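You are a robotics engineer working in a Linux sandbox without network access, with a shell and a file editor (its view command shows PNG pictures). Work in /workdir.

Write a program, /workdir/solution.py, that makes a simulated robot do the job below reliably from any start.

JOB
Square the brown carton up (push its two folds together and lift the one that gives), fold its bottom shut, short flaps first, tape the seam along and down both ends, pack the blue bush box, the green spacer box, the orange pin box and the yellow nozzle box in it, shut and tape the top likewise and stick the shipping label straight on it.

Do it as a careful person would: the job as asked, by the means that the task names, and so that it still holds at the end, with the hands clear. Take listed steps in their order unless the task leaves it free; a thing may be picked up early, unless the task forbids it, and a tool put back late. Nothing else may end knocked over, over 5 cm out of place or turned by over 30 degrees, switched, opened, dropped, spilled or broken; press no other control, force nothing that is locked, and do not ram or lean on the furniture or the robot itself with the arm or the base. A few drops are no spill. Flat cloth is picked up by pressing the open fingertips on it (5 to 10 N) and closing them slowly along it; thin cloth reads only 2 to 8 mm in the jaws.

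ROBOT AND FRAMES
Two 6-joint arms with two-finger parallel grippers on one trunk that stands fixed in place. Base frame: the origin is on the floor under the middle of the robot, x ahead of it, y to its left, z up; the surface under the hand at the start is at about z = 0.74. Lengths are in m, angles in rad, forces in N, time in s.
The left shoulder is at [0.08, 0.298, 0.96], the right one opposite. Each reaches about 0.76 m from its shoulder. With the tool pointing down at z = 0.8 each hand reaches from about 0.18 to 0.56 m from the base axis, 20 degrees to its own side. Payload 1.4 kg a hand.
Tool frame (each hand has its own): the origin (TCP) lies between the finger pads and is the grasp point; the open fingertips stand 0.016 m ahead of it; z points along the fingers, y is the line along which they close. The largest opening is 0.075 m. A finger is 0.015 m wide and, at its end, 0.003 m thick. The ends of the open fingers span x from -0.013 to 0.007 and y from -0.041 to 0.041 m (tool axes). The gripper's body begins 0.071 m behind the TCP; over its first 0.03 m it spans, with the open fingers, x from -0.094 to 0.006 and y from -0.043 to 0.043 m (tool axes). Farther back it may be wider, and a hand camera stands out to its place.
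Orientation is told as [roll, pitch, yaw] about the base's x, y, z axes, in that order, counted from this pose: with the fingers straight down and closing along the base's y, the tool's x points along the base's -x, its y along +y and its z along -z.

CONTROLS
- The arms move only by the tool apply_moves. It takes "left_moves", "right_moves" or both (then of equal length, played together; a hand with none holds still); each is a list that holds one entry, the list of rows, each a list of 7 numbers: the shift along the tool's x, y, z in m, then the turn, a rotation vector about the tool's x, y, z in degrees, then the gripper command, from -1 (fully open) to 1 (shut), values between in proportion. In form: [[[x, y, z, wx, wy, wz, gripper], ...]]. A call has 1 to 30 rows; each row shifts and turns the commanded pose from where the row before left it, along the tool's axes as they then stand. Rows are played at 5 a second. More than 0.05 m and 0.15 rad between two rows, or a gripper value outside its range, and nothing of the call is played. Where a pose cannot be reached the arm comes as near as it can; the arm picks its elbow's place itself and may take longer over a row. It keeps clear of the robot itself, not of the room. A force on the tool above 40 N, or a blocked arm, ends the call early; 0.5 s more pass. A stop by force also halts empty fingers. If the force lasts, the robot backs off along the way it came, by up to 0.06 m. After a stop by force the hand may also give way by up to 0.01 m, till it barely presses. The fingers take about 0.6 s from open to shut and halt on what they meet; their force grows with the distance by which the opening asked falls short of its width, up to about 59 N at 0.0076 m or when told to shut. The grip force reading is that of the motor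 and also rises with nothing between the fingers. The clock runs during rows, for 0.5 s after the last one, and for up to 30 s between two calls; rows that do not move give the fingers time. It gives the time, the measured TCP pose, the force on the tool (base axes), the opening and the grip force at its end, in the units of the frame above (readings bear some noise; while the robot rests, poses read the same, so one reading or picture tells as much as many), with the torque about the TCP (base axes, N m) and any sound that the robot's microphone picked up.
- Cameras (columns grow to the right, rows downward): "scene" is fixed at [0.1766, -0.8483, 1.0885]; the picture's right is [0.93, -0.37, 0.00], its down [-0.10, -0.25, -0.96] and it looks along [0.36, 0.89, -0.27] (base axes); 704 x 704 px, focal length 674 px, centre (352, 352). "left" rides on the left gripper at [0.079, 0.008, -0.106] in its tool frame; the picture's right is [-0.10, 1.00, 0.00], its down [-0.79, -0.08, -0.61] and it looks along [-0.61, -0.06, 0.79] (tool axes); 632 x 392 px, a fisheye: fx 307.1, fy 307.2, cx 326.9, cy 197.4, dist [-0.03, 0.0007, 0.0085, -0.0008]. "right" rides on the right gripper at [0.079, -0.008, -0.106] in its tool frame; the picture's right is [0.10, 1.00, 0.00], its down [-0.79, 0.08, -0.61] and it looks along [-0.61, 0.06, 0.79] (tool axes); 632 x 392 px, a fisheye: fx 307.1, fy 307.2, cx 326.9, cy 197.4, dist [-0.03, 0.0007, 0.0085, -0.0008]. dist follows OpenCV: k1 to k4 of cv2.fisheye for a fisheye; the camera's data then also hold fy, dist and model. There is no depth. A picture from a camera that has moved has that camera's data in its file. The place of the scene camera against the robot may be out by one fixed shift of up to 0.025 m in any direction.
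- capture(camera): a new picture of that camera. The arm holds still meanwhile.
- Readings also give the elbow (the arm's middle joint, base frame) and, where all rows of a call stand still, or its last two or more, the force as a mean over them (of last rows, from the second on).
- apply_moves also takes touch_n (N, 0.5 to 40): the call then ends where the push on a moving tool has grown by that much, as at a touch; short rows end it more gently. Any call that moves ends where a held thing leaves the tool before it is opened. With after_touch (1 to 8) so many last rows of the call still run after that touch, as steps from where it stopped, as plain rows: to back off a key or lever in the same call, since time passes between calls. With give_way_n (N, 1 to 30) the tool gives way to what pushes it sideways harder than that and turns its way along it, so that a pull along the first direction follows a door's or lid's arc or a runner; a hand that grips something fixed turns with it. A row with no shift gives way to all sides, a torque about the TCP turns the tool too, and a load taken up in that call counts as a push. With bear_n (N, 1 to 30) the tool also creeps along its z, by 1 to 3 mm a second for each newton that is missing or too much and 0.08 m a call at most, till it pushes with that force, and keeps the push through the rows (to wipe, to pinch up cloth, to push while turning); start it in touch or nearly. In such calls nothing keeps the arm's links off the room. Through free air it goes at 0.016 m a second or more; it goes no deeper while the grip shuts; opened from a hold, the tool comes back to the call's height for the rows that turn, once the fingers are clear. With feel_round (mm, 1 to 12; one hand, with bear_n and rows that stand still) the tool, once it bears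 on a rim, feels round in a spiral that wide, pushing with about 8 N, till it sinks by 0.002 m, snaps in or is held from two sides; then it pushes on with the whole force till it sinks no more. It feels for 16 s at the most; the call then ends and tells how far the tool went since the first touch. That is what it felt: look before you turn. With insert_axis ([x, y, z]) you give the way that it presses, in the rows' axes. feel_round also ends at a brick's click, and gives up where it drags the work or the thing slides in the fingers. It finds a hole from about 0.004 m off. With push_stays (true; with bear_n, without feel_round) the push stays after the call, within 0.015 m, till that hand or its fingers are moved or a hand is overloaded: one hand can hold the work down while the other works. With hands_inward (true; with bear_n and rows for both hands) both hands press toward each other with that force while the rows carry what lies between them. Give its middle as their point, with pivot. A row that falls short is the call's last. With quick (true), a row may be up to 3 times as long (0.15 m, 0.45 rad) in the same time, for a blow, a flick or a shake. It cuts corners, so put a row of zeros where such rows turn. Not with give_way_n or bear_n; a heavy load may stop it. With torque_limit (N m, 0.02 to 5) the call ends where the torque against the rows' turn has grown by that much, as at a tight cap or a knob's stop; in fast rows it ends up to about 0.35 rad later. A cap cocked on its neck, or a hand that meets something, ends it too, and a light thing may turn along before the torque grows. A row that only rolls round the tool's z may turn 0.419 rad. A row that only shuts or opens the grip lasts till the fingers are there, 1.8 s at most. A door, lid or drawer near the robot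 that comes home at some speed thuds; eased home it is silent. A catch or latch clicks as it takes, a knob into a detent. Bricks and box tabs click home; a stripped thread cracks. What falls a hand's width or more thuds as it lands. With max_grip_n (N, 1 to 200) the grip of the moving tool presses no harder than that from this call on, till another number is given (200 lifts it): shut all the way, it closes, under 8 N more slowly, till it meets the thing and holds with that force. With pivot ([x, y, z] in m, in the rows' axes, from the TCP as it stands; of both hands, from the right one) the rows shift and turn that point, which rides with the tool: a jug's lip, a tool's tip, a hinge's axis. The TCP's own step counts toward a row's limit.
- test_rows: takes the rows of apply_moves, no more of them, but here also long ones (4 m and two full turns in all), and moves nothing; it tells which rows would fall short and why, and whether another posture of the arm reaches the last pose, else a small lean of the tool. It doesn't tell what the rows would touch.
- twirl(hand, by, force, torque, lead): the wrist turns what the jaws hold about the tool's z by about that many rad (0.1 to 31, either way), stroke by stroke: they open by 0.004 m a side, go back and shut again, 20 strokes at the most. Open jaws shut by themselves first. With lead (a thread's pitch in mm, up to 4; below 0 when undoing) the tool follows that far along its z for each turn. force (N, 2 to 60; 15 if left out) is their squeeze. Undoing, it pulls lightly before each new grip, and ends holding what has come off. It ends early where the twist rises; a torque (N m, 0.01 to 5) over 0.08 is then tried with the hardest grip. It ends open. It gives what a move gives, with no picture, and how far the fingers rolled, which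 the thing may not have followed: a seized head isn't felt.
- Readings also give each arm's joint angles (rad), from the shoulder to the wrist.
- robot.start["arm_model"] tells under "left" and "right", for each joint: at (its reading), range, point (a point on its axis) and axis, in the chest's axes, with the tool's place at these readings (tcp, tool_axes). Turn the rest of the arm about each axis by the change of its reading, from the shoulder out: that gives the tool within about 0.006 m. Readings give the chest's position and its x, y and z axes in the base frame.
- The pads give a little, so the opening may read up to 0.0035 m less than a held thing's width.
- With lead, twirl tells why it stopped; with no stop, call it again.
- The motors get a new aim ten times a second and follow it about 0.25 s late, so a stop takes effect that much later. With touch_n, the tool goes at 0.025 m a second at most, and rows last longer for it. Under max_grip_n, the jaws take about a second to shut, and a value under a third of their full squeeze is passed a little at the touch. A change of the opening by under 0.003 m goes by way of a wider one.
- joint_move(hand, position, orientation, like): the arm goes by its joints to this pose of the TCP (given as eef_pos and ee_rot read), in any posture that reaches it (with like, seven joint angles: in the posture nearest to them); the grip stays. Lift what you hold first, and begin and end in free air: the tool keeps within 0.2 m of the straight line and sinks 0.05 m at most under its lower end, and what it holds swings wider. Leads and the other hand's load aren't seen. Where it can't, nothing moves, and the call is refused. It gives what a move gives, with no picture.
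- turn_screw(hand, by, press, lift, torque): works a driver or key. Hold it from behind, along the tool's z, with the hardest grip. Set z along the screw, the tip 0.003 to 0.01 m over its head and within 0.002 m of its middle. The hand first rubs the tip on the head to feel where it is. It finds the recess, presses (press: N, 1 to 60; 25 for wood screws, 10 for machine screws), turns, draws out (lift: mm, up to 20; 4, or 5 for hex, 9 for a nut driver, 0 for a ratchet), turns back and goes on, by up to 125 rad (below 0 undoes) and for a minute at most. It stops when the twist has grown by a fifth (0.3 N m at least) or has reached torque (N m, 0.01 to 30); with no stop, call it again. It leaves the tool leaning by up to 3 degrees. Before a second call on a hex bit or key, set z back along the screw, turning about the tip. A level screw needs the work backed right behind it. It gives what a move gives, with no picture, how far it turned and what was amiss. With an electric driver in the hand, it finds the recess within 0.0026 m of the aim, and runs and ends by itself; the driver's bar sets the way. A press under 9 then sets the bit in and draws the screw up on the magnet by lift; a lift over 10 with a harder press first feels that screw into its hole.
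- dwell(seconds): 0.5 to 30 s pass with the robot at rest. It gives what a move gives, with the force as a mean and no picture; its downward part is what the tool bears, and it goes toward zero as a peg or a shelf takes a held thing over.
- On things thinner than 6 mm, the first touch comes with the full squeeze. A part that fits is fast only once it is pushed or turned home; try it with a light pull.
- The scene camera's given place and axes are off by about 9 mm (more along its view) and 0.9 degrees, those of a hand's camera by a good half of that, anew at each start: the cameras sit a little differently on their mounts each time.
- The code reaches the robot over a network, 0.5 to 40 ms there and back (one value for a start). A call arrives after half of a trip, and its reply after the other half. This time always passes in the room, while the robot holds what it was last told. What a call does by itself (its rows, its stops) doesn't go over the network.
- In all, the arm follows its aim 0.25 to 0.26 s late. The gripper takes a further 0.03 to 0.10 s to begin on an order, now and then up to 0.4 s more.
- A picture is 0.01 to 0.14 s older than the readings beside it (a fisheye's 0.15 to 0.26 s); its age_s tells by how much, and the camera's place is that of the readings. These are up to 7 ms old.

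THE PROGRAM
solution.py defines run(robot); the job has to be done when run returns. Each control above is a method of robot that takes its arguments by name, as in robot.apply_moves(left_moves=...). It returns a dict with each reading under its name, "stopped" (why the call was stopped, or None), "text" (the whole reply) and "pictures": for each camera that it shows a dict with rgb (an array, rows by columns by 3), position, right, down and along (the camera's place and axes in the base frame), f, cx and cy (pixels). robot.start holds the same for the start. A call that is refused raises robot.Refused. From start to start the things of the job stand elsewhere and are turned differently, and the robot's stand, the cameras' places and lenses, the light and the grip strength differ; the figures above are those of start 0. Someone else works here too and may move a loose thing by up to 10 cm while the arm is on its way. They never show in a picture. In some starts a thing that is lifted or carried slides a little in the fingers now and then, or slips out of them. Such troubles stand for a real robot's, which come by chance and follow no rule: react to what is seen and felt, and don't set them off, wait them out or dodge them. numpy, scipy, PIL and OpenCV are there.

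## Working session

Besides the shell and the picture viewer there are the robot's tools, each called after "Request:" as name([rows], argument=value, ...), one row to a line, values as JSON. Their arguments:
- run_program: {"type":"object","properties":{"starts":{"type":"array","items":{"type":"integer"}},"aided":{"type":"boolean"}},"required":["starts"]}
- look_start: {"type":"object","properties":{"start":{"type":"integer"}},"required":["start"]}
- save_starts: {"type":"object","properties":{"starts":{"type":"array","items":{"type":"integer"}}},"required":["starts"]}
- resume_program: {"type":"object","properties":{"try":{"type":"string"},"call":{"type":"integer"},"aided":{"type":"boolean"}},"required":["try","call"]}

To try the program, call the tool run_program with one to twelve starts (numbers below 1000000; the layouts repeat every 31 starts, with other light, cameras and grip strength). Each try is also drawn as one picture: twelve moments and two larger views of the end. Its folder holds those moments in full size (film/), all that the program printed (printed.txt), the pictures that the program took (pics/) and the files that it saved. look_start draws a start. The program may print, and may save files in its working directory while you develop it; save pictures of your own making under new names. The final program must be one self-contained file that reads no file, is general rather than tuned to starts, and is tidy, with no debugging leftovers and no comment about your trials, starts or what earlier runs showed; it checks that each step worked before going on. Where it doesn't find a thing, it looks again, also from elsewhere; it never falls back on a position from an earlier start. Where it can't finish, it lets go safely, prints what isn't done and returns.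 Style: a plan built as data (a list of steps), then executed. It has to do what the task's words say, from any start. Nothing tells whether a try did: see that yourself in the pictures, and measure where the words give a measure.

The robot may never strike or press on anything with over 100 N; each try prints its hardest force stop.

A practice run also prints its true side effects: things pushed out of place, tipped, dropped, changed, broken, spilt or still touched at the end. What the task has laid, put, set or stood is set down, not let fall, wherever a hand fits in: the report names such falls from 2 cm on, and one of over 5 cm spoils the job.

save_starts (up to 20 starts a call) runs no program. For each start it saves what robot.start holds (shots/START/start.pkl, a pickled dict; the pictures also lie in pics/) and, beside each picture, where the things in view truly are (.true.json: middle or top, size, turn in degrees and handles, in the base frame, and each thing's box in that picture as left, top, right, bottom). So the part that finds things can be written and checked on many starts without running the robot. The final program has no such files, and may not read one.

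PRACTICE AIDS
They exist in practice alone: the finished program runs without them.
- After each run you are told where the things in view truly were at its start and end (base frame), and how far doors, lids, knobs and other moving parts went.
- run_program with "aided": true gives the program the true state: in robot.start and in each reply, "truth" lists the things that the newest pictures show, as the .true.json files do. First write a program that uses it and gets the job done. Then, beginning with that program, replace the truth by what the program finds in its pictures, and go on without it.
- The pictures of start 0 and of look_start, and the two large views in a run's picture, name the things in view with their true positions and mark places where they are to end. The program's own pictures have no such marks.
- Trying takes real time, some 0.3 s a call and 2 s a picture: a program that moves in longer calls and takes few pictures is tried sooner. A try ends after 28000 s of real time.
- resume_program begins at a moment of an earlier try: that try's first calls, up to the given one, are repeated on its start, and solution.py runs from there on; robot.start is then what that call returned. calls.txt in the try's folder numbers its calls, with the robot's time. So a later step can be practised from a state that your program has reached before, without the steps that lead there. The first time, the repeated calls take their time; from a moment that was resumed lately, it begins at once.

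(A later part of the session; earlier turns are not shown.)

View /workdir/runs/110_start177/film.png

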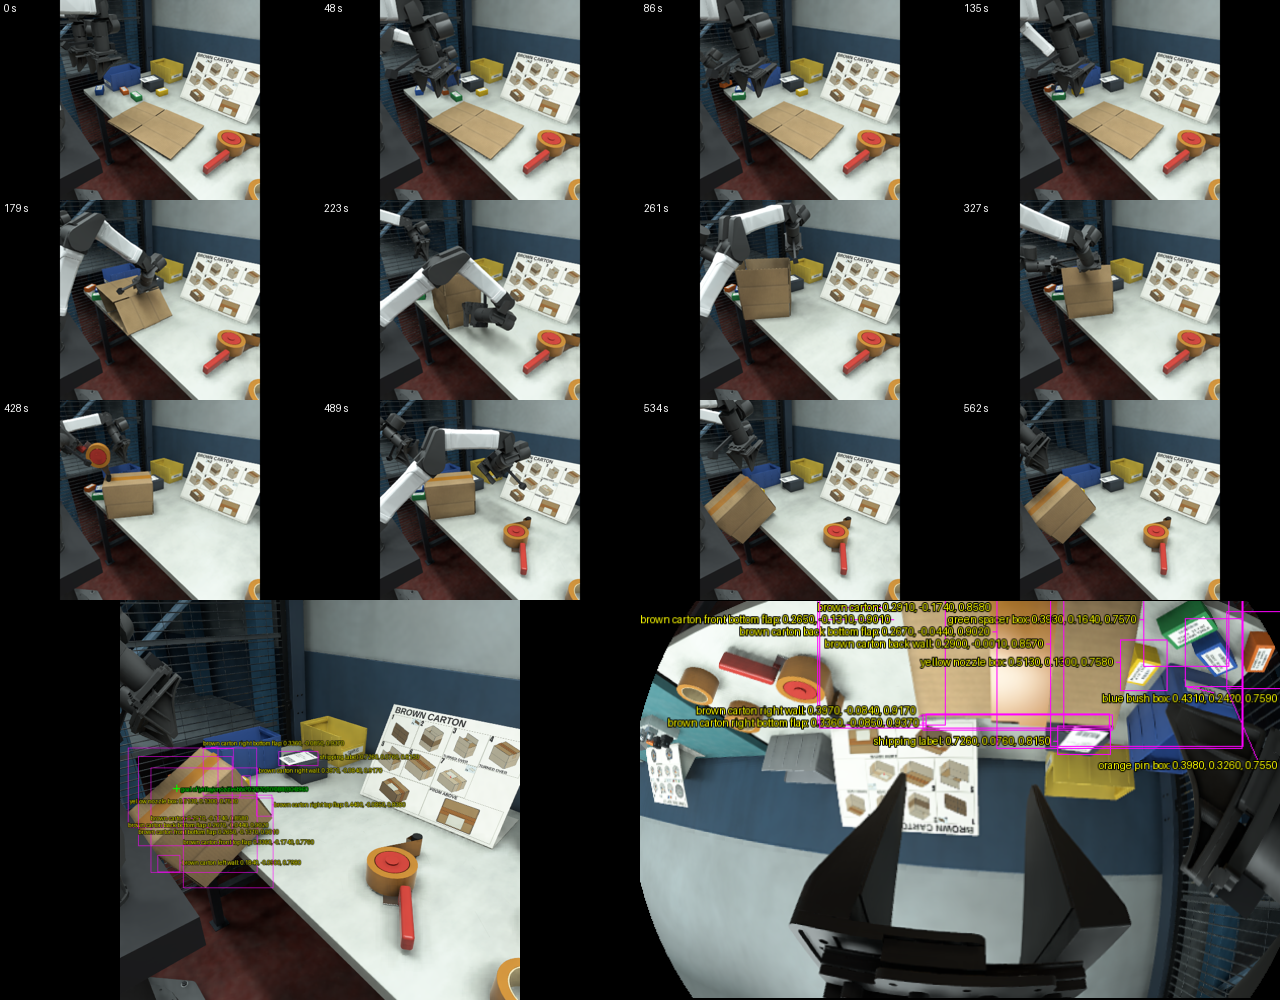

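```bash
cd /workdir && sed -n '/^== 7/,/^== 8/p' runs/109_start177/log.txt | cut -c1-260 | head -24; echo; for d in runs/110_* runs/109_* runs/108_*; do echo $d; sed -n '/^== 7/,/^== 8/p' $d/log.txt | grep "roll:" | cut -c1-200; done; grep -n "t%d\|' t'\|def brief" dev.py; grep -n "CLAMP" src/*.py | head; grep -n "def clamp" -A14 src/e_poses.py
```

```text
== 7 turn the carton over
#419 t632 locate_carton:90>look_round:46 left
#420 t632 locate_carton:90>look_round:46 right
#421 t632 locate_carton:90>look_round:46 scene
   fit card [486 -68] [-23.0, 0.0, 90.0, 91.0, 86.0, 89.0, -1.0, -2.0, -1.0, 1.0] a0.86 n477
#422 t642 travel_both:97>travel:78 |l [531 36 884] F[1 0 1] w0.0 c[451 -153 876] t90 in[486 -74 921] y-24.0 bbf=90 btf=2 fbf=90 lbf=94 rbf=90 rw=90
#423 t649 travel_both:97>travel:78 |r [412 -226 909] F[2 0 -1] w74.6 c[451 -153 876] t90 in[486 -74 921] y-24.0 bbf=90 btf=2 fbf=90 lbf=94 rbf=90 rw=90
#424 t651 travel_both:97>travel:78 |r [438 -185 876] F[-2 -1 3] w59.6 c[451 -153 876] t90 in[486 -74 921] y-24.0 bbf=90 btf=2 fbf=90 lbf=94 rbf=90 rw=90
#425 t651 locate_carton:90>look_round:46 left
#426 t651 locate_carton:90>look_round:46 right
#427 t651 locate_carton:90>look_round:46 scene
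   fit card [487 -65] [-22.0, 1.0, 90.0, 88.0, 90.0, 88.0, -1.0, -2.0, -1.0, 0.0] a0.89 n369
#428 t653 tip_over:303>roll:269 |l [522 17 887] F[-3 7 2] w0.0 |r [449 -162 879] F[-3 -8 0] w59.5 c[453 -149 876] t90 in[487 -69 921] y-23.0 bbf=90 fbf=90 lbf=94 rbf=90 rw=90
#429 t660 tip_over:303>roll:272 |l [470 -50 870] F[1 1 0] w0.0 |r [430 -243 856] F[2 -4 0] w59.6 c[435 -229 863] t89 in[497 -154 864] y76.0 bbf=90 fbf=90 lbf=93 rbf=90 rw=90
#430 t661 tip_over:303>roll:272 |l [474 -29 868] F[3 -1 -3] w0.0 |r [427 -263 858] F[-3 2 1] w59.6 c[435 -229 863] t89 in[497 -154 864] y77.0 bbf=90 fbf=90 lbf=93 rbf=90 rw=90
#431 t668 go_and_see:117>travel:78 |l [450 80 990] F[-3 0 -2] w0.0 c[435 -229 863] t89 in[497 -154 864] y77.0 bbf=90 fbf=90 lbf=93 rbf=90 rw=90
#432 t675 go_and_see:117>travel:78 |r [309 -197 1036] F[0 0 0] w59.6 c[435 -229 863] t89 in[497 -154 864] y77.0 bbf=90 fbf=90 lbf=93
#433 t678 go_and_see:117>travel:78 |r [322 -199 1056] F[-2 0 -2] w59.6 c[435 -229 863] t89 in[497 -154 864] y77.0 bbf=90 fbf=90 lbf=93 rbf=90
#434 t678 tip_over:307>look_round:46 left
#435 t678 tip_over:307>look_round:46 right
#436 t678 tip_over:307>look_round:46 scene
   fit card [454 -138] [-11.0, 1.0, 90.0, 93.0, 90.0, 83.0, 0.0, 1.0, 1.0, -1.0] a0.85 n491
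   fit card [440 -131] [-7.0, 5.0, 90.0, 88.0, 90.0, 91.0, 3.0, -2.0, 0.0, -3.0] a0.35 n526
   fit card [445 -146] [1.0, 3.0, 90.0, 90.0, 90.0, 93.0, 0.0, 1.0, -0.0, -2.0] a0.34 n591

runs/110_start1006
#298 t453 tip_over:303>roll:269 |l [509 -19 887] F[2 5 -2] w0.0 |r [403 -220 896] F[-1 -4 -2] w59.8 c[430 -203 877] t90 in[467 -125 922] y-25.0 bbf=90 fbf=90 lbf=96 rbf=90 rw=92
#299 t459 tip_over:303>roll:272 |l [497 11 870] F[0 -1 0] w0.0 |r [398 -242 870] F[-1 2 2] w59.7 c[415 -196 863] t92 bbf=90 fbf=90 lbf=94 rbf=90 rw=92
#315 t501 tip_over:303>roll:269 |l [463 0 870] F[4 7 0] w0.0 |r [371 -207 878] F[-4 -6 -1] w59.8 c[412 -196 864] t92 fbf=90
#316 t508 tip_over:303>roll:272 |l [467 13 823] F[1 -1 -1] w0.0 |r [365 -238 823] F[0 0 1] w59.7 c[382 -193 792] t90 fbf=90
runs/110_start1009
#308 t492 tip_over:303>roll:269 |l [479 -43 878] F[7 6 -2] w0.0 |r [398 -222 882] F[-5 -9 3] w59.7 c[407 -206 876] t90 in[443 -127 921] y-24.0 bbf=90 fbf=90 lbf=95 rbf=90 rw=89
#309 t499 tip_over:303>roll:272 |l [412 -30 865] F[-2 12 5] w0.0 |r [385 -228 870] F[-2 -11 4] w59.8 c[378 -206 866] t89 bbf=90 fbf=90 lbf=94 rbf=90 rtf=3 rw=89
#310 t500 tip_over:303>roll:272 |l [415 -9 860] F[-1 0 0] w0.0 |r [378 -248 867] F[-2 2 0] w59.7 c[377 -206 863] t89 bbf=90 fbf=90 lbf=94 rbf=90 rw=89
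#328 t548 tip_over:303>roll:269 |l [392 -22 864] F[5 7 0] w0.0 |r [347 -217 865] F[-2 -8 -1] w59.8 c[379 -205 863] t89 bbf=90 fbf=90
#329 t555 tip_over:303>roll:272 |l [386 -63 824] F[3 2 0] w0.0 |r [348 -261 820] F[-2 -3 -1] w59.7 c[347 -240 792] t90 bbf=90 fbf=90
#330 t556 tip_over:303>roll:272 |l [392 -43 819] F[-2 0 0] w0.0 |r [342 -281 821] F[0 1 0] w59.7 c[347 -239 792] t90 bbf=90 fbf=90
runs/110_start1040
#308 t490 tip_over:303>roll:269 |l [478 -42 889] F[4 6 -1] w0.0 |r [402 -223 883] F[-3 -7 1] w59.9 c[409 -206 876] t90 in[446 -127 921] y-25.0 bbf=90 fbf=90 rbf=90 rw=88
#309 t496 tip_over:303>roll:272 |l [408 -64 878] F[0 11 4] w0.0 |r [380 -261 868] F[-4 -10 1] w59.9 c[371 -239 866] t89 bbf=90 fbf=90 rbf=90 rw=88
#310 t497 tip_over:303>roll:272 |l [413 -41 868] F[-1 0 0] w0.0 |r [376 -283 867] F[-1 3 3] w59.9 c[370 -239 863] t88 bbf=90 fbf=90 rbf=90 rw=88
#328 t546 tip_over:303>roll:269 |l [377 -52 876] F[1 8 1] w0.0 |r [343 -250 867] F[-2 -6 2] w60.2 c[374 -236 864] t88 fbf=90
#329 t553 tip_over:303>roll:272 |l [383 -61 825] F[-3 5 4] w0.0 |r [346 -260 821] F[0 -4 0] w60.2 c[343 -237 792] t90 fbf=90
#330 t554 tip_over:303>roll:272 |l [389 -40 822] F[1 -1 -2] w0.0 |r [340 -280 823] F[-2 1 2] w59.9 c[343 -237 792] t90 fbf=90
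runs/110_start174
#330 t525 tip_over:303>roll:269 |l [490 -36 868] F[-2 9 0] w0.0 |r [392 -232 894] F[-2 -6 2] w60.1 c[402 -209 876] t90 in[441 -132 921] y-27.0 bbf=90 fbf=90 lbf=98 rw=89
#331 t532 tip_over:303>roll:272 |l [443 -14 858] F[-1 2 2] w0.0 |r [360 -218 861] F[0 -1 0] w60.1 c[380 -199 872] t92 bbf=90 fbf=90 lbf=96 rw=89
#332 t532 tip_over:303>roll:272 |l [451 6 855] F[-2 1 1] w0.0 |r [350 -237 861] F[2 -2 -2] w60.1 c[379 -199 863] t89 bbf=90 fbf=90 lbf=96 rw=89
#350 t587 tip_over:303>roll:269 |l [427 -8 854] F[0 9 0] w0.0 |r [344 -211 877] F[-2 -8 -1] w60.1 c[380 -199 863] t89 bbf=90
#351 t594 tip_over:303>roll:272 |l [434 -78 816] F[0 10 6] w0.0 |r [388 -290 817] F[-1 -12 2] w60.5 c[397 -271 802] t93 bbf=90
#352 t595 tip_over:303>roll:272 |l [444 -54 803] F[1 0 -2] w0.0 |r [378 -311 816] F[-2 1 2] w60.1 c[394 -268 792] t90 bbf=90
runs/110_start177
#317 t508 tip_over:303>roll:269 |l [524 11 891] F[8 5 2] w0.0 |r [444 -165 879] F[-4 -6 -3] w60.0 c[448 -151 876] t90 in[485 -73 921] y-26.0 bbf=90 fbf=90 lbf=97 rbf=90 rw=89
#318 t515 tip_over:303>roll:272 |l [465 -47 872] F[-1 1 -1] w0.0 |r [431 -243 860] F[-2 0 3] w60.0 c[424 -227 920] t89 in[471 -150 955] y-12.0 bbf=90 fbf=90 lbf=96 rbf=90 rw=89
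#319 t516 tip_over:303>roll:272 |l [470 -26 868] F[2 -1 -2] w0.0 |r [428 -264 860] F[-1 2 1] w60.0 c[291 -175 858] t90 in[268 -89 896] y1.0 bbf=90 fbf=90 rbf=90 rw=89
runs/110_start185
#307 t481 tip_over:303>roll:269 |l [485 -48 865] F[6 6 -1] w0.0 |r [391 -234 888] F[-3 -6 -2] w59.4 c[397 -215 877] t90 in[437 -138 921] y-27.0 bbf=90 fbf=90 lbf=97 rw=89
#308 t488 tip_over:303>roll:272 |l [483 -13 851] F[-6 1 1] w0.0 |r [399 -225 862] F[-2 3 1] w59.4 c[414 -201 863] t89 bbf=90 fbf=90 lbf=95 rw=89
#309 t489 tip_over:303>roll:272 |l [488 -3 851] F[-2 0 -1] w0.0 |r [395 -235 863] F[0 1 0] w59.4 c[414 -201 863] t89 bbf=90 fbf=90 lbf=95 rw=89
#326 t533 tip_over:303>roll:269 |l [464 -14 851] F[4 8 0] w0.0 |r [387 -206 868] F[-4 -8 1] w59.4 c[416 -199 863] t89 bbf=90 fbf=90 rw=89
#327 t540 tip_over:303>roll:272 |l [453 -92 816] F[2 14 4] w0.0 |r [375 -285 819] F[-3 -11 0] w59.8 c[386 -269 800] t93 bbf=90 fbf=90 rw=89
#328 t541 tip_over:303>roll:272 |l [464 -74 805] F[-3 0 1] w0.0 |r [360 -301 815] F[-1 1 1] w59.4 c[382 -267 792] t90 bbf=90 fbf=90 rw=89
runs/110_start2000
#308 t472 tip_over:303>roll:269 |l [474 -37 890] F[7 5 -3] w0.0 |r [401 -223 871] F[-5 -7 1] w60.0 c[401 -211 877] t90 in[436 -132 921] y-24.0 bbf=90 fbf=90 lbf=94 rw=89
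#309 t478 tip_over:303>roll:272 |l [479 -10 871] F[-1 0 -1] w0.0 |r [391 -241 861] F[-1 1 1] w60.0 c[398 -205 863] t89 bbf=90 fbf=90 lbf=92 rw=89
#325 t522 tip_over:303>roll:269 |l [450 -17 872] F[6 7 0] w0.0 |r [374 -203 854] F[-3 -5 1] w60.0 c[401 -202 864] t89 bbf=90 fbf=90 rw=89
#326 t528 tip_over:303>roll:272 |l [440 -64 834] F[5 9 2] w0.0 |r [365 -248 822] F[-5 -7 2] w60.0 c[365 -235 792] t88 bbf=90 fbf=90 rw=89
#327 t530 tip_over:303>roll:272 |l [454 -44 826] F[4 -1 -2] w0.0 |r [355 -271 820] F[-1 2 2] w60.0 c[367 -235 792] t90 bbf=90 fbf=90 rw=89
runs/110_start2001
#309 t495 tip_over:303>roll:269 |l [471 -59 884] F[2 6 1] w0.0 |r [382 -234 880] F[-4 -5 2] w60.1 c[394 -219 876] t90 in[436 -144 922] y-29.0 bbf=90 fbf=90 rbf=90 rw=89
#310 t502 tip_over:303>roll:272 |l [403 -63 881] F[1 6 5] w0.0 |r [379 -263 869] F[-3 -8 4] w60.4 c[372 -241 863] t89 bbf=90 fbf=90 rbf=90 rw=89
#311 t503 tip_over:303>roll:272 |l [411 -38 867] F[2 -1 -2] w0.0 |r [374 -285 864] F[-2 2 1] w60.1 c[372 -240 863] t89 bbf=90 fbf=90 rbf=90 rw=89
#331 t552 tip_over:303>roll:269 |l [372 -52 874] F[2 5 -1] w0.0 |r [346 -253 866] F[0 -6 1] w60.1 c[372 -238 864] t89 bbf=90 fbf=90
#332 t558 tip_over:303>roll:272 |l [388 -40 820] F[0 0 -1] w0.0 |r [341 -280 820] F[-1 1 1] w60.1 c[344 -237 792] t90 bbf=90 fbf=90
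runs/110_start2002
#317 t500 tip_over:303>roll:269 |l [494 -33 888] F[7 4 -2] w0.0 |r [401 -220 889] F[-4 -5 2] w59.8 c[407 -198 876] t90 in[448 -121 921] y-28.0 bbf=90 fbf=90 lbf=96 rbf=90 rw=88
#318 t507 tip_over:303>roll:272 |l [487 -17 870] F[-5 1 1] w0.0 |r [405 -236 864] F[2 0 -1] w60.0 c[408 -200 863] t88 bbf=90 fbf=90 lbf=94 rbf=90 rw=88
#319 t507 tip_over:303>roll:272 |l [492 -6 868] F[-8 0 1] w0.0 |r [402 -247 865] F[-1 2 0] w60.0 c[408 -200 863] t88 bbf=90 fbf=90 lbf=94 rbf=90 rw=88
#335 t552 tip_over:303>roll:269 |l [459 -15 868] F[4 6 -1] w0.0 |r [381 -210 872] F[-2 -6 -2] w60.0 c[411 -198 864] t88 bbf=90 fbf=90 lbf=94
#336 t559 tip_over:303>roll:272 |l [454 -62 834] F[-2 9 2] w0.0 |r [377 -257 822] F[-3 -7 0] w60.0 c[382 -233 800] t90 bbf=90 fbf=90 lbf=92
#337 t560 tip_over:303>roll:272 |l [466 -42 825] F[-4 0 2] w0.0 |r [365 -278 816] F[0 1 1] w60.0 c[381 -233 792] t90 bbf=90 fbf=90 lbf=92
runs/110_start2003
#299 t479 tip_over:303>roll:269 |l [482 -69 868] F[6 8 0] w0.0 |r [362 -255 892] F[-6 -12 2] w60.1 c[375 -233 876] t90 in[422 -160 921] y-32.0 bbf=90 fbf=90 lbf=98 rw=88
#300 t485 tip_over:303>roll:272 |l [441 -50 866] F[3 13 8] w0.0 |r [363 -253 864] F[-7 -14 2] w60.5 c[373 -231 875] t92 bbf=90 fbf=90 lbf=97 rw=88
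#301 t486 tip_over:303>roll:272 |l [451 -29 851] F[0 0 -2] w0.0 |r [352 -271 861] F[-1 1 2] w60.1 c[368 -229 863] t88 bbf=90 fbf=90 lbf=96 rw=88
#317 t542 tip_over:303>roll:269 |l [423 -38 855] F[6 9 -1] w0.0 |r [338 -241 880] F[-3 -8 -1] w60.1 c[374 -228 863] t88 rw=88
#318 t549 tip_over:303>roll:272 |l [436 -79 812] F[-1 13 4] w0.0 |r [392 -289 819] F[-2 -11 2] w60.5 c[395 -269 806] t95 rw=88
#319 t550 tip_over:303>roll:272 |l [445 -58 804] F[1 -1 -1] w0.0 |r [381 -308 817] F[-1 2 1] w60.1 c[391 -266 792] t90 rw=88
runs/109_start1006
#316 t489 tip_over:303>roll:269 |l [513 -13 890] F[-4 5 0] w0.0 |r [405 -214 896] F[-3 -6 2] w59.7 c[431 -196 876] t90 in[469 -119 922] y-26.0 bbf=90 fbf=90 lbf=96 rbf=90 rw=91
#317 t496 tip_over:303>roll:272 |l [495 12 872] F[-5 0 2] w0.0 |r [398 -242 871] F[-1 2 0] w59.7 c[412 -196 864] t91 bbf=90 fbf=90 lbf=94 rbf=90 rw=91
#333 t538 tip_over:303>roll:269 |l [457 2 871] F[1 7 1] w0.0 |r [366 -205 878] F[-3 -6 -2] w59.8 c[410 -195 864] t91 fbf=90
#334 t544 tip_over:303>roll:272 |l [466 12 825] F[-3 1 1] w0.0 |r [364 -238 821] F[0 1 2] w59.7 c[381 -193 792] t90 fbf=90
runs/109_start1009
#326 t507 tip_over:303>roll:269 |l [473 -47 884] F[8 5 -2] w0.0 |r [388 -224 885] F[-3 -6 0] w59.9 c[396 -207 876] t90 in[436 -130 921] y-28.0 bbf=90 fbf=90 rbf=90 rw=88
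#327 t514 tip_over:303>roll:272 |l [408 -65 878] F[1 9 6] w0.0 |r [382 -263 870] F[-5 -8 1] w60.1 c[370 -240 866] t88 bbf=90 fbf=90 rbf=90 rw=88
#328 t515 tip_over:303>roll:272 |l [415 -41 864] F[0 0 -2] w0.0 |r [375 -284 869] F[-2 1 2] w60.0 c[371 -240 863] t88 bbf=90 fbf=90 rbf=90 rw=88
#346 t562 tip_over:303>roll:269 |l [385 -54 870] F[0 7 1] w0.0 |r [342 -252 869] F[0 -5 -2] w60.1 c[373 -239 864] t88 fbf=90
#347 t568 tip_over:303>roll:272 |l [397 -104 836] F[-1 9 1] w0.0 |r [332 -291 838] F[-3 -6 1] w60.2 c[332 -270 809] t92 fbf=90
#348 t570 tip_over:303>roll:272 |l [398 -90 828] F[-7 -8 3] w0.0 |r [318 -310 825] F[0 1 1] w60.0 c[328 -268 792] t90 fbf=90
runs/109_start1040
#324 t510 tip_over:303>roll:269 |l [473 -55 884] F[1 8 0] w0.0 |r [393 -234 884] F[-4 -9 1] w59.6 c[403 -218 876] t90 in[441 -140 922] y-26.0 bbf=90 fbf=90 rbf=90 rw=88
#325 t517 tip_over:303>roll:272 |l [406 -65 879] F[1 13 6] w0.0 |r [380 -262 869] F[-4 -12 2] w59.6 c[371 -241 865] t88 bbf=90 fbf=90 rbf=90 rw=88
#326 t518 tip_over:303>roll:272 |l [412 -42 865] F[0 0 -1] w0.0 |r [376 -285 869] F[1 0 1] w59.9 c[371 -241 863] t88 bbf=90 fbf=90 rbf=90 rw=88
#344 t565 tip_over:303>roll:269 |l [378 -56 873] F[2 6 0] w0.0 |r [343 -254 869] F[-1 -6 -2] w59.9 c[373 -241 864] t88 fbf=90
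#345 t572 tip_over:303>roll:272 |l [381 -62 824] F[-2 2 2] w0.0 |r [344 -262 821] F[0 1 1] w59.9 c[341 -239 793] t90 fbf=90
#346 t572 tip_over:303>roll:272 |l [389 -41 820] F[-2 0 0] w0.0 |r [338 -281 824] F[-1 2 1] w59.9 c[341 -239 792] t90 fbf=90
runs/109_start177
#428 t653 tip_over:303>roll:269 |l [522 17 887] F[-3 7 2] w0.0 |r [449 -162 879] F[-3 -8 0] w59.5 c[453 -149 876] t90 in[487 -69 921] y-23.0 bbf=90 fbf=90 lbf=94 rbf=90 rw=90
#429 t660 tip_over:303>roll:272 |l [470 -50 870] F[1 1 0] w0.0 |r [430 -243 856] F[2 -4 0] w59.6 c[435 -229 863] t89 in[497 -154 864] y76.0 bbf=90 fbf=90 lbf=93 rbf=90 rw=90
#430 t661 tip_over:303>roll:272 |l [474 -29 868] F[3 -1 -3] w0.0 |r [427 -263 858] F[-3 2 1] w59.6 c[435 -229 863] t89 in[497 -154 864] y77.0 bbf=90 fbf=90 lbf=93 rbf=90 rw=90
#447 t702 tip_over:303>roll:269 |l [439 -42 871] F[-1 7 -1] w0.0 |r [413 -236 858] F[-2 -7 2] w59.6 c[435 -227 863] t89 bbf=90 fbf=90
#448 t709 tip_over:303>roll:272 |l [500 -58 820] F[7 -1 -2] w0.0 |r [416 -235 808] F[-2 1 2] w59.5 c[429 -224 792] t90 bbf=90 fbf=90
#449 t710 tip_over:303>roll:272 |l [510 -40 820] F[5 -2 -2] w0.0 |r [408 -253 810] F[-1 1 1] w59.6 c[429 -224 792] t90 bbf=90 fbf=90
runs/109_start182
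#281 t423 tip_over:303>roll:269 |l [468 -38 874] F[4 5 -2] w0.0 |r [381 -221 880] F[-1 -5 -2] w60.1 c[388 -205 877] t90 in[424 -126 921] y-24.0 bbf=90 fbf=90 lbf=96 rw=88
#282 t430 tip_over:303>roll:272 |l [456 -21 858] F[0 0 1] w0.0 |r [418 -225 866] F[-2 2 1] w60.1 c[411 -203 863] t88 bbf=90 fbf=90 lbf=94 rw=88
#283 t431 tip_over:303>roll:272 |l [462 0 854] F[-3 0 1] w0.0 |r [414 -246 866] F[-2 1 0] w60.1 c[411 -203 863] t88 bbf=90 fbf=90 lbf=94 rw=88
#301 t475 tip_over:303>roll:269 |l [431 -17 857] F[2 4 0] w0.0 |r [382 -215 866] F[0 -5 -2] w60.1 c[411 -203 864] t88 
#302 t481 tip_over:303>roll:272 |l [444 -98 825] F[0 11 2] w0.0 |r [373 -288 835] F[-4 -8 0] w60.1 c[372 -268 805] t91 
#303 t483 tip_over:303>roll:272 |l [460 -79 809] F[-1 0 0] w0.0 |r [359 -305 821] F[-1 2 2] w60.1 c[370 -266 792] t90 in[407 -188 748] y154.0 
runs/109_start185
#312 t481 tip_over:303>roll:269 |l [503 -52 867] F[2 8 0] w0.0 |r [407 -235 884] F[-4 -8 2] w59.8 c[414 -218 876] t90 in[454 -141 921] y-28.0 bbf=90 fbf=90 rw=89
#313 t487 tip_over:303>roll:272 |l [483 -22 855] F[5 -1 -1] w0.0 |r [404 -217 857] F[1 -2 1] w59.8 c[409 -199 863] t89 bbf=90 fbf=90 rw=89
#314 t488 tip_over:303>roll:272 |l [488 -4 854] F[-3 0 1] w0.0 |r [395 -236 860] F[1 -2 -2] w59.8 c[409 -199 863] t89 bbf=90 fbf=90 rw=89
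#331 t532 tip_over:303>roll:269 |l [465 -17 857] F[6 7 1] w0.0 |r [379 -205 865] F[-5 -8 3] w59.8 c[408 -198 863] t89 bbf=90 rw=89
#332 t538 tip_over:303>roll:272 |l [455 -93 812] F[5 10 3] w0.0 |r [373 -284 813] F[-2 -12 0] w60.1 c[386 -268 796] t91 bbf=90 rw=89
#333 t539 tip_over:303>roll:272 |l [466 -73 806] F[1 -1 -1] w0.0 |r [360 -302 813] F[-1 1 1] w59.8 c[383 -267 792] t90 bbf=90 rw=89
runs/108_start1002
#289 t447 tip_over:303>roll:269 |l [486 -51 873] F[4 6 0] w0.0 |r [389 -226 882] F[-2 -5 0] w59.8 c[399 -213 876] t90 in[439 -136 921] y-27.0 bbf=90 fbf=90 lbf=98 rbf=90 rw=90
#290 t454 tip_over:303>roll:272 |l [413 -58 863] F[0 10 5] w0.0 |r [379 -255 870] F[-4 -10 4] w60.0 c[373 -237 866] t91 bbf=90 fbf=90 lbf=96 rbf=90 rw=90
#291 t455 tip_over:303>roll:272 |l [422 -35 856] F[2 -2 -1] w0.0 |r [373 -276 866] F[-1 2 1] w59.8 c[372 -237 864] t90 bbf=90 fbf=90 lbf=96 rbf=90 rw=90
#309 t501 tip_over:303>roll:269 |l [389 -50 858] F[2 6 0] w0.0 |r [344 -247 865] F[-1 -5 -3] w59.8 c[372 -235 863] t90 
#310 t508 tip_over:303>roll:272 |l [398 -34 808] F[1 -1 -3] w0.0 |r [336 -274 823] F[-1 1 1] w59.8 c[343 -235 792] t90 
runs/108_start1006
#290 t440 tip_over:303>roll:269 |l [511 -22 887] F[8 7 -1] w0.0 |r [403 -222 895] F[-4 -7 0] w59.6 c[424 -202 876] t90 in[462 -124 921] y-26.0 bbf=90 fbf=90 lbf=96 rbf=90 rw=88
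#291 t447 tip_over:303>roll:272 |l [492 0 870] F[-2 -1 -1] w0.0 |r [402 -232 867] F[0 0 -1] w59.6 c[412 -196 863] t89 bbf=90 fbf=90 lbf=94 rbf=90 rw=88
#292 t448 tip_over:303>roll:272 |l [497 10 869] F[-3 1 1] w0.0 |r [398 -243 868] F[-2 1 1] w59.6 c[412 -196 863] t89 bbf=90 fbf=90 lbf=94 rbf=90 rw=88
#309 t493 tip_over:303>roll:269 |l [467 0 868] F[4 8 1] w0.0 |r [369 -203 878] F[-5 -8 -2] w59.6 c[413 -195 863] t89 bbf=90 fbf=90
#310 t500 tip_over:303>roll:272 |l [459 -6 826] F[-1 3 4] w0.0 |r [370 -219 819] F[-1 -5 0] w59.7 c[381 -193 792] t90 bbf=90 fbf=90
#311 t501 tip_over:303>roll:272 |l [467 10 822] F[0 0 0] w0.0 |r [363 -238 820] F[-1 3 1] w59.6 c[381 -193 792] t90 bbf=90 fbf=90
runs/108_start1009
#310 t488 tip_over:303>roll:269 |l [470 -37 881] F[6 5 -2] w0.0 |r [386 -216 884] F[-2 -6 2] w59.8 c[394 -199 877] t90 in[431 -120 921] y-25.0 bbf=90 fbf=90 lbf=96 rbf=90 rw=88
#311 t495 tip_over:303>roll:272 |l [412 -31 866] F[-2 7 3] w0.0 |r [382 -229 869] F[-1 -7 0] w59.9 c[373 -207 865] t88 bbf=90 fbf=90 lbf=94 rbf=90 rw=88
#312 t496 tip_over:303>roll:272 |l [417 -8 864] F[-1 -1 0] w0.0 |r [374 -251 868] F[-1 2 1] w59.7 c[372 -207 863] t88 bbf=90 fbf=90 lbf=94 rbf=90 rw=88
#330 t544 tip_over:303>roll:269 |l [390 -25 867] F[1 6 0] w0.0 |r [340 -220 868] F[-1 -4 -1] w59.8 c[373 -208 864] t88 bbf=90 fbf=90
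#331 t550 tip_over:303>roll:272 |l [387 -63 822] F[2 -1 -2] w0.0 |r [344 -263 822] F[1 -2 0] w59.8 c[342 -240 792] t90 bbf=90 fbf=90
#332 t552 tip_over:303>roll:272 |l [393 -43 820] F[0 0 0] w0.0 |r [338 -284 823] F[0 1 0] w59.7 c[342 -240 792] t90 bbf=90 fbf=90
runs/108_start1040
#428 t653 tip_over:303>roll:269 |l [476 -54 885] F[4 7 0] w0.0 |r [389 -230 880] F[-4 -7 0] w59.9 c[403 -216 876] t90 in[444 -140 921] y-28.0 bbf=90 fbf=90 rbf=90 rw=92
#429 t660 tip_over:303>roll:272 |l [407 -62 872] F[-1 11 3] w0.0 |r [382 -260 871] F[-3 -9 5] w59.9 c[377 -240 863] t92 bbf=90 fbf=90 rbf=90 rw=92
#430 t661 tip_over:303>roll:272 |l [415 -39 868] F[0 -1 -2] w0.0 |r [376 -284 863] F[-2 1 0] w59.9 c[377 -240 863] t92 bbf=90 fbf=90 rbf=90 rw=92
#448 t708 tip_over:303>roll:269 |l [376 -54 874] F[2 6 0] w0.0 |r [349 -255 863] F[-1 -6 1] w59.9 c[377 -240 863] t92 fbf=90
#449 t715 tip_over:303>roll:272 |l [382 -93 832] F[1 0 2] w0.0 |r [343 -294 819] F[0 -1 0] w60.2 c[344 -272 792] t90 fbf=90
#450 t716 tip_over:303>roll:272 |l [386 -72 828] F[1 -1 0] w0.0 |r [341 -315 819] F[-1 1 2] w59.9 c[344 -272 792] t90 fbf=90
src/e_poses.py:4:CLAMP_GAPS = {"left": 0.0, "right": 0.06}
src/e_poses.py:7:CLAMP_STYLES = {"left": [(62, pitch, share) for share in (0, 0.25, 0.5, -0.25) for pitch in (30, 45, 60, 15, 75, 0)],
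src/i_carton.py:255:    best = {h: best_of(h, CLAMP_STYLES[h], partial(track, h), obstacles, CLAMP_GAPS[h], 0.015) for h in HANDS}
src/i_carton.py:300:        job.travel_both({h: tracks[h][0] for h in HANDS}, CLAMP_GAPS)
32:def clamp(hand, middle, half, pitch, slant):
33-    """The fingertips' edge on a wall `half` beside `middle`, turned by `pitch` about the line between the hands."""
34-    inward, ahead = -SIDE[hand] * EY, vec(sin(pitch), 0, -cos(pitch))
35-    axes = tool_axes(sin(slant) * inward + cos(slant) * ahead, np.cross(ahead, inward))
36-    return middle @ fingertip(-half * inward - 0.007 * axes[:, 0], axes)
37-
38-
39-def watching(hand, target, place):
40-    """The pose at `place` from which the hand's camera sees the target clear of the fingers, and how poorly."""
41-    def rated(lean, tilt):
42-        pose = Pose(place, turn(EZ, out) @ turn(EY, -tilt) @ hanging(aside, lean))
43-        x, y, along = pose.inv() @ target - CAMERA
44-        return pose, abs(0.34 + np.arctan2(x, along)) + 0.5 * np.arctan2(y, along) ** 2 + 0.004 * tilt
45-
46-    out = bearing(hand, place)
```

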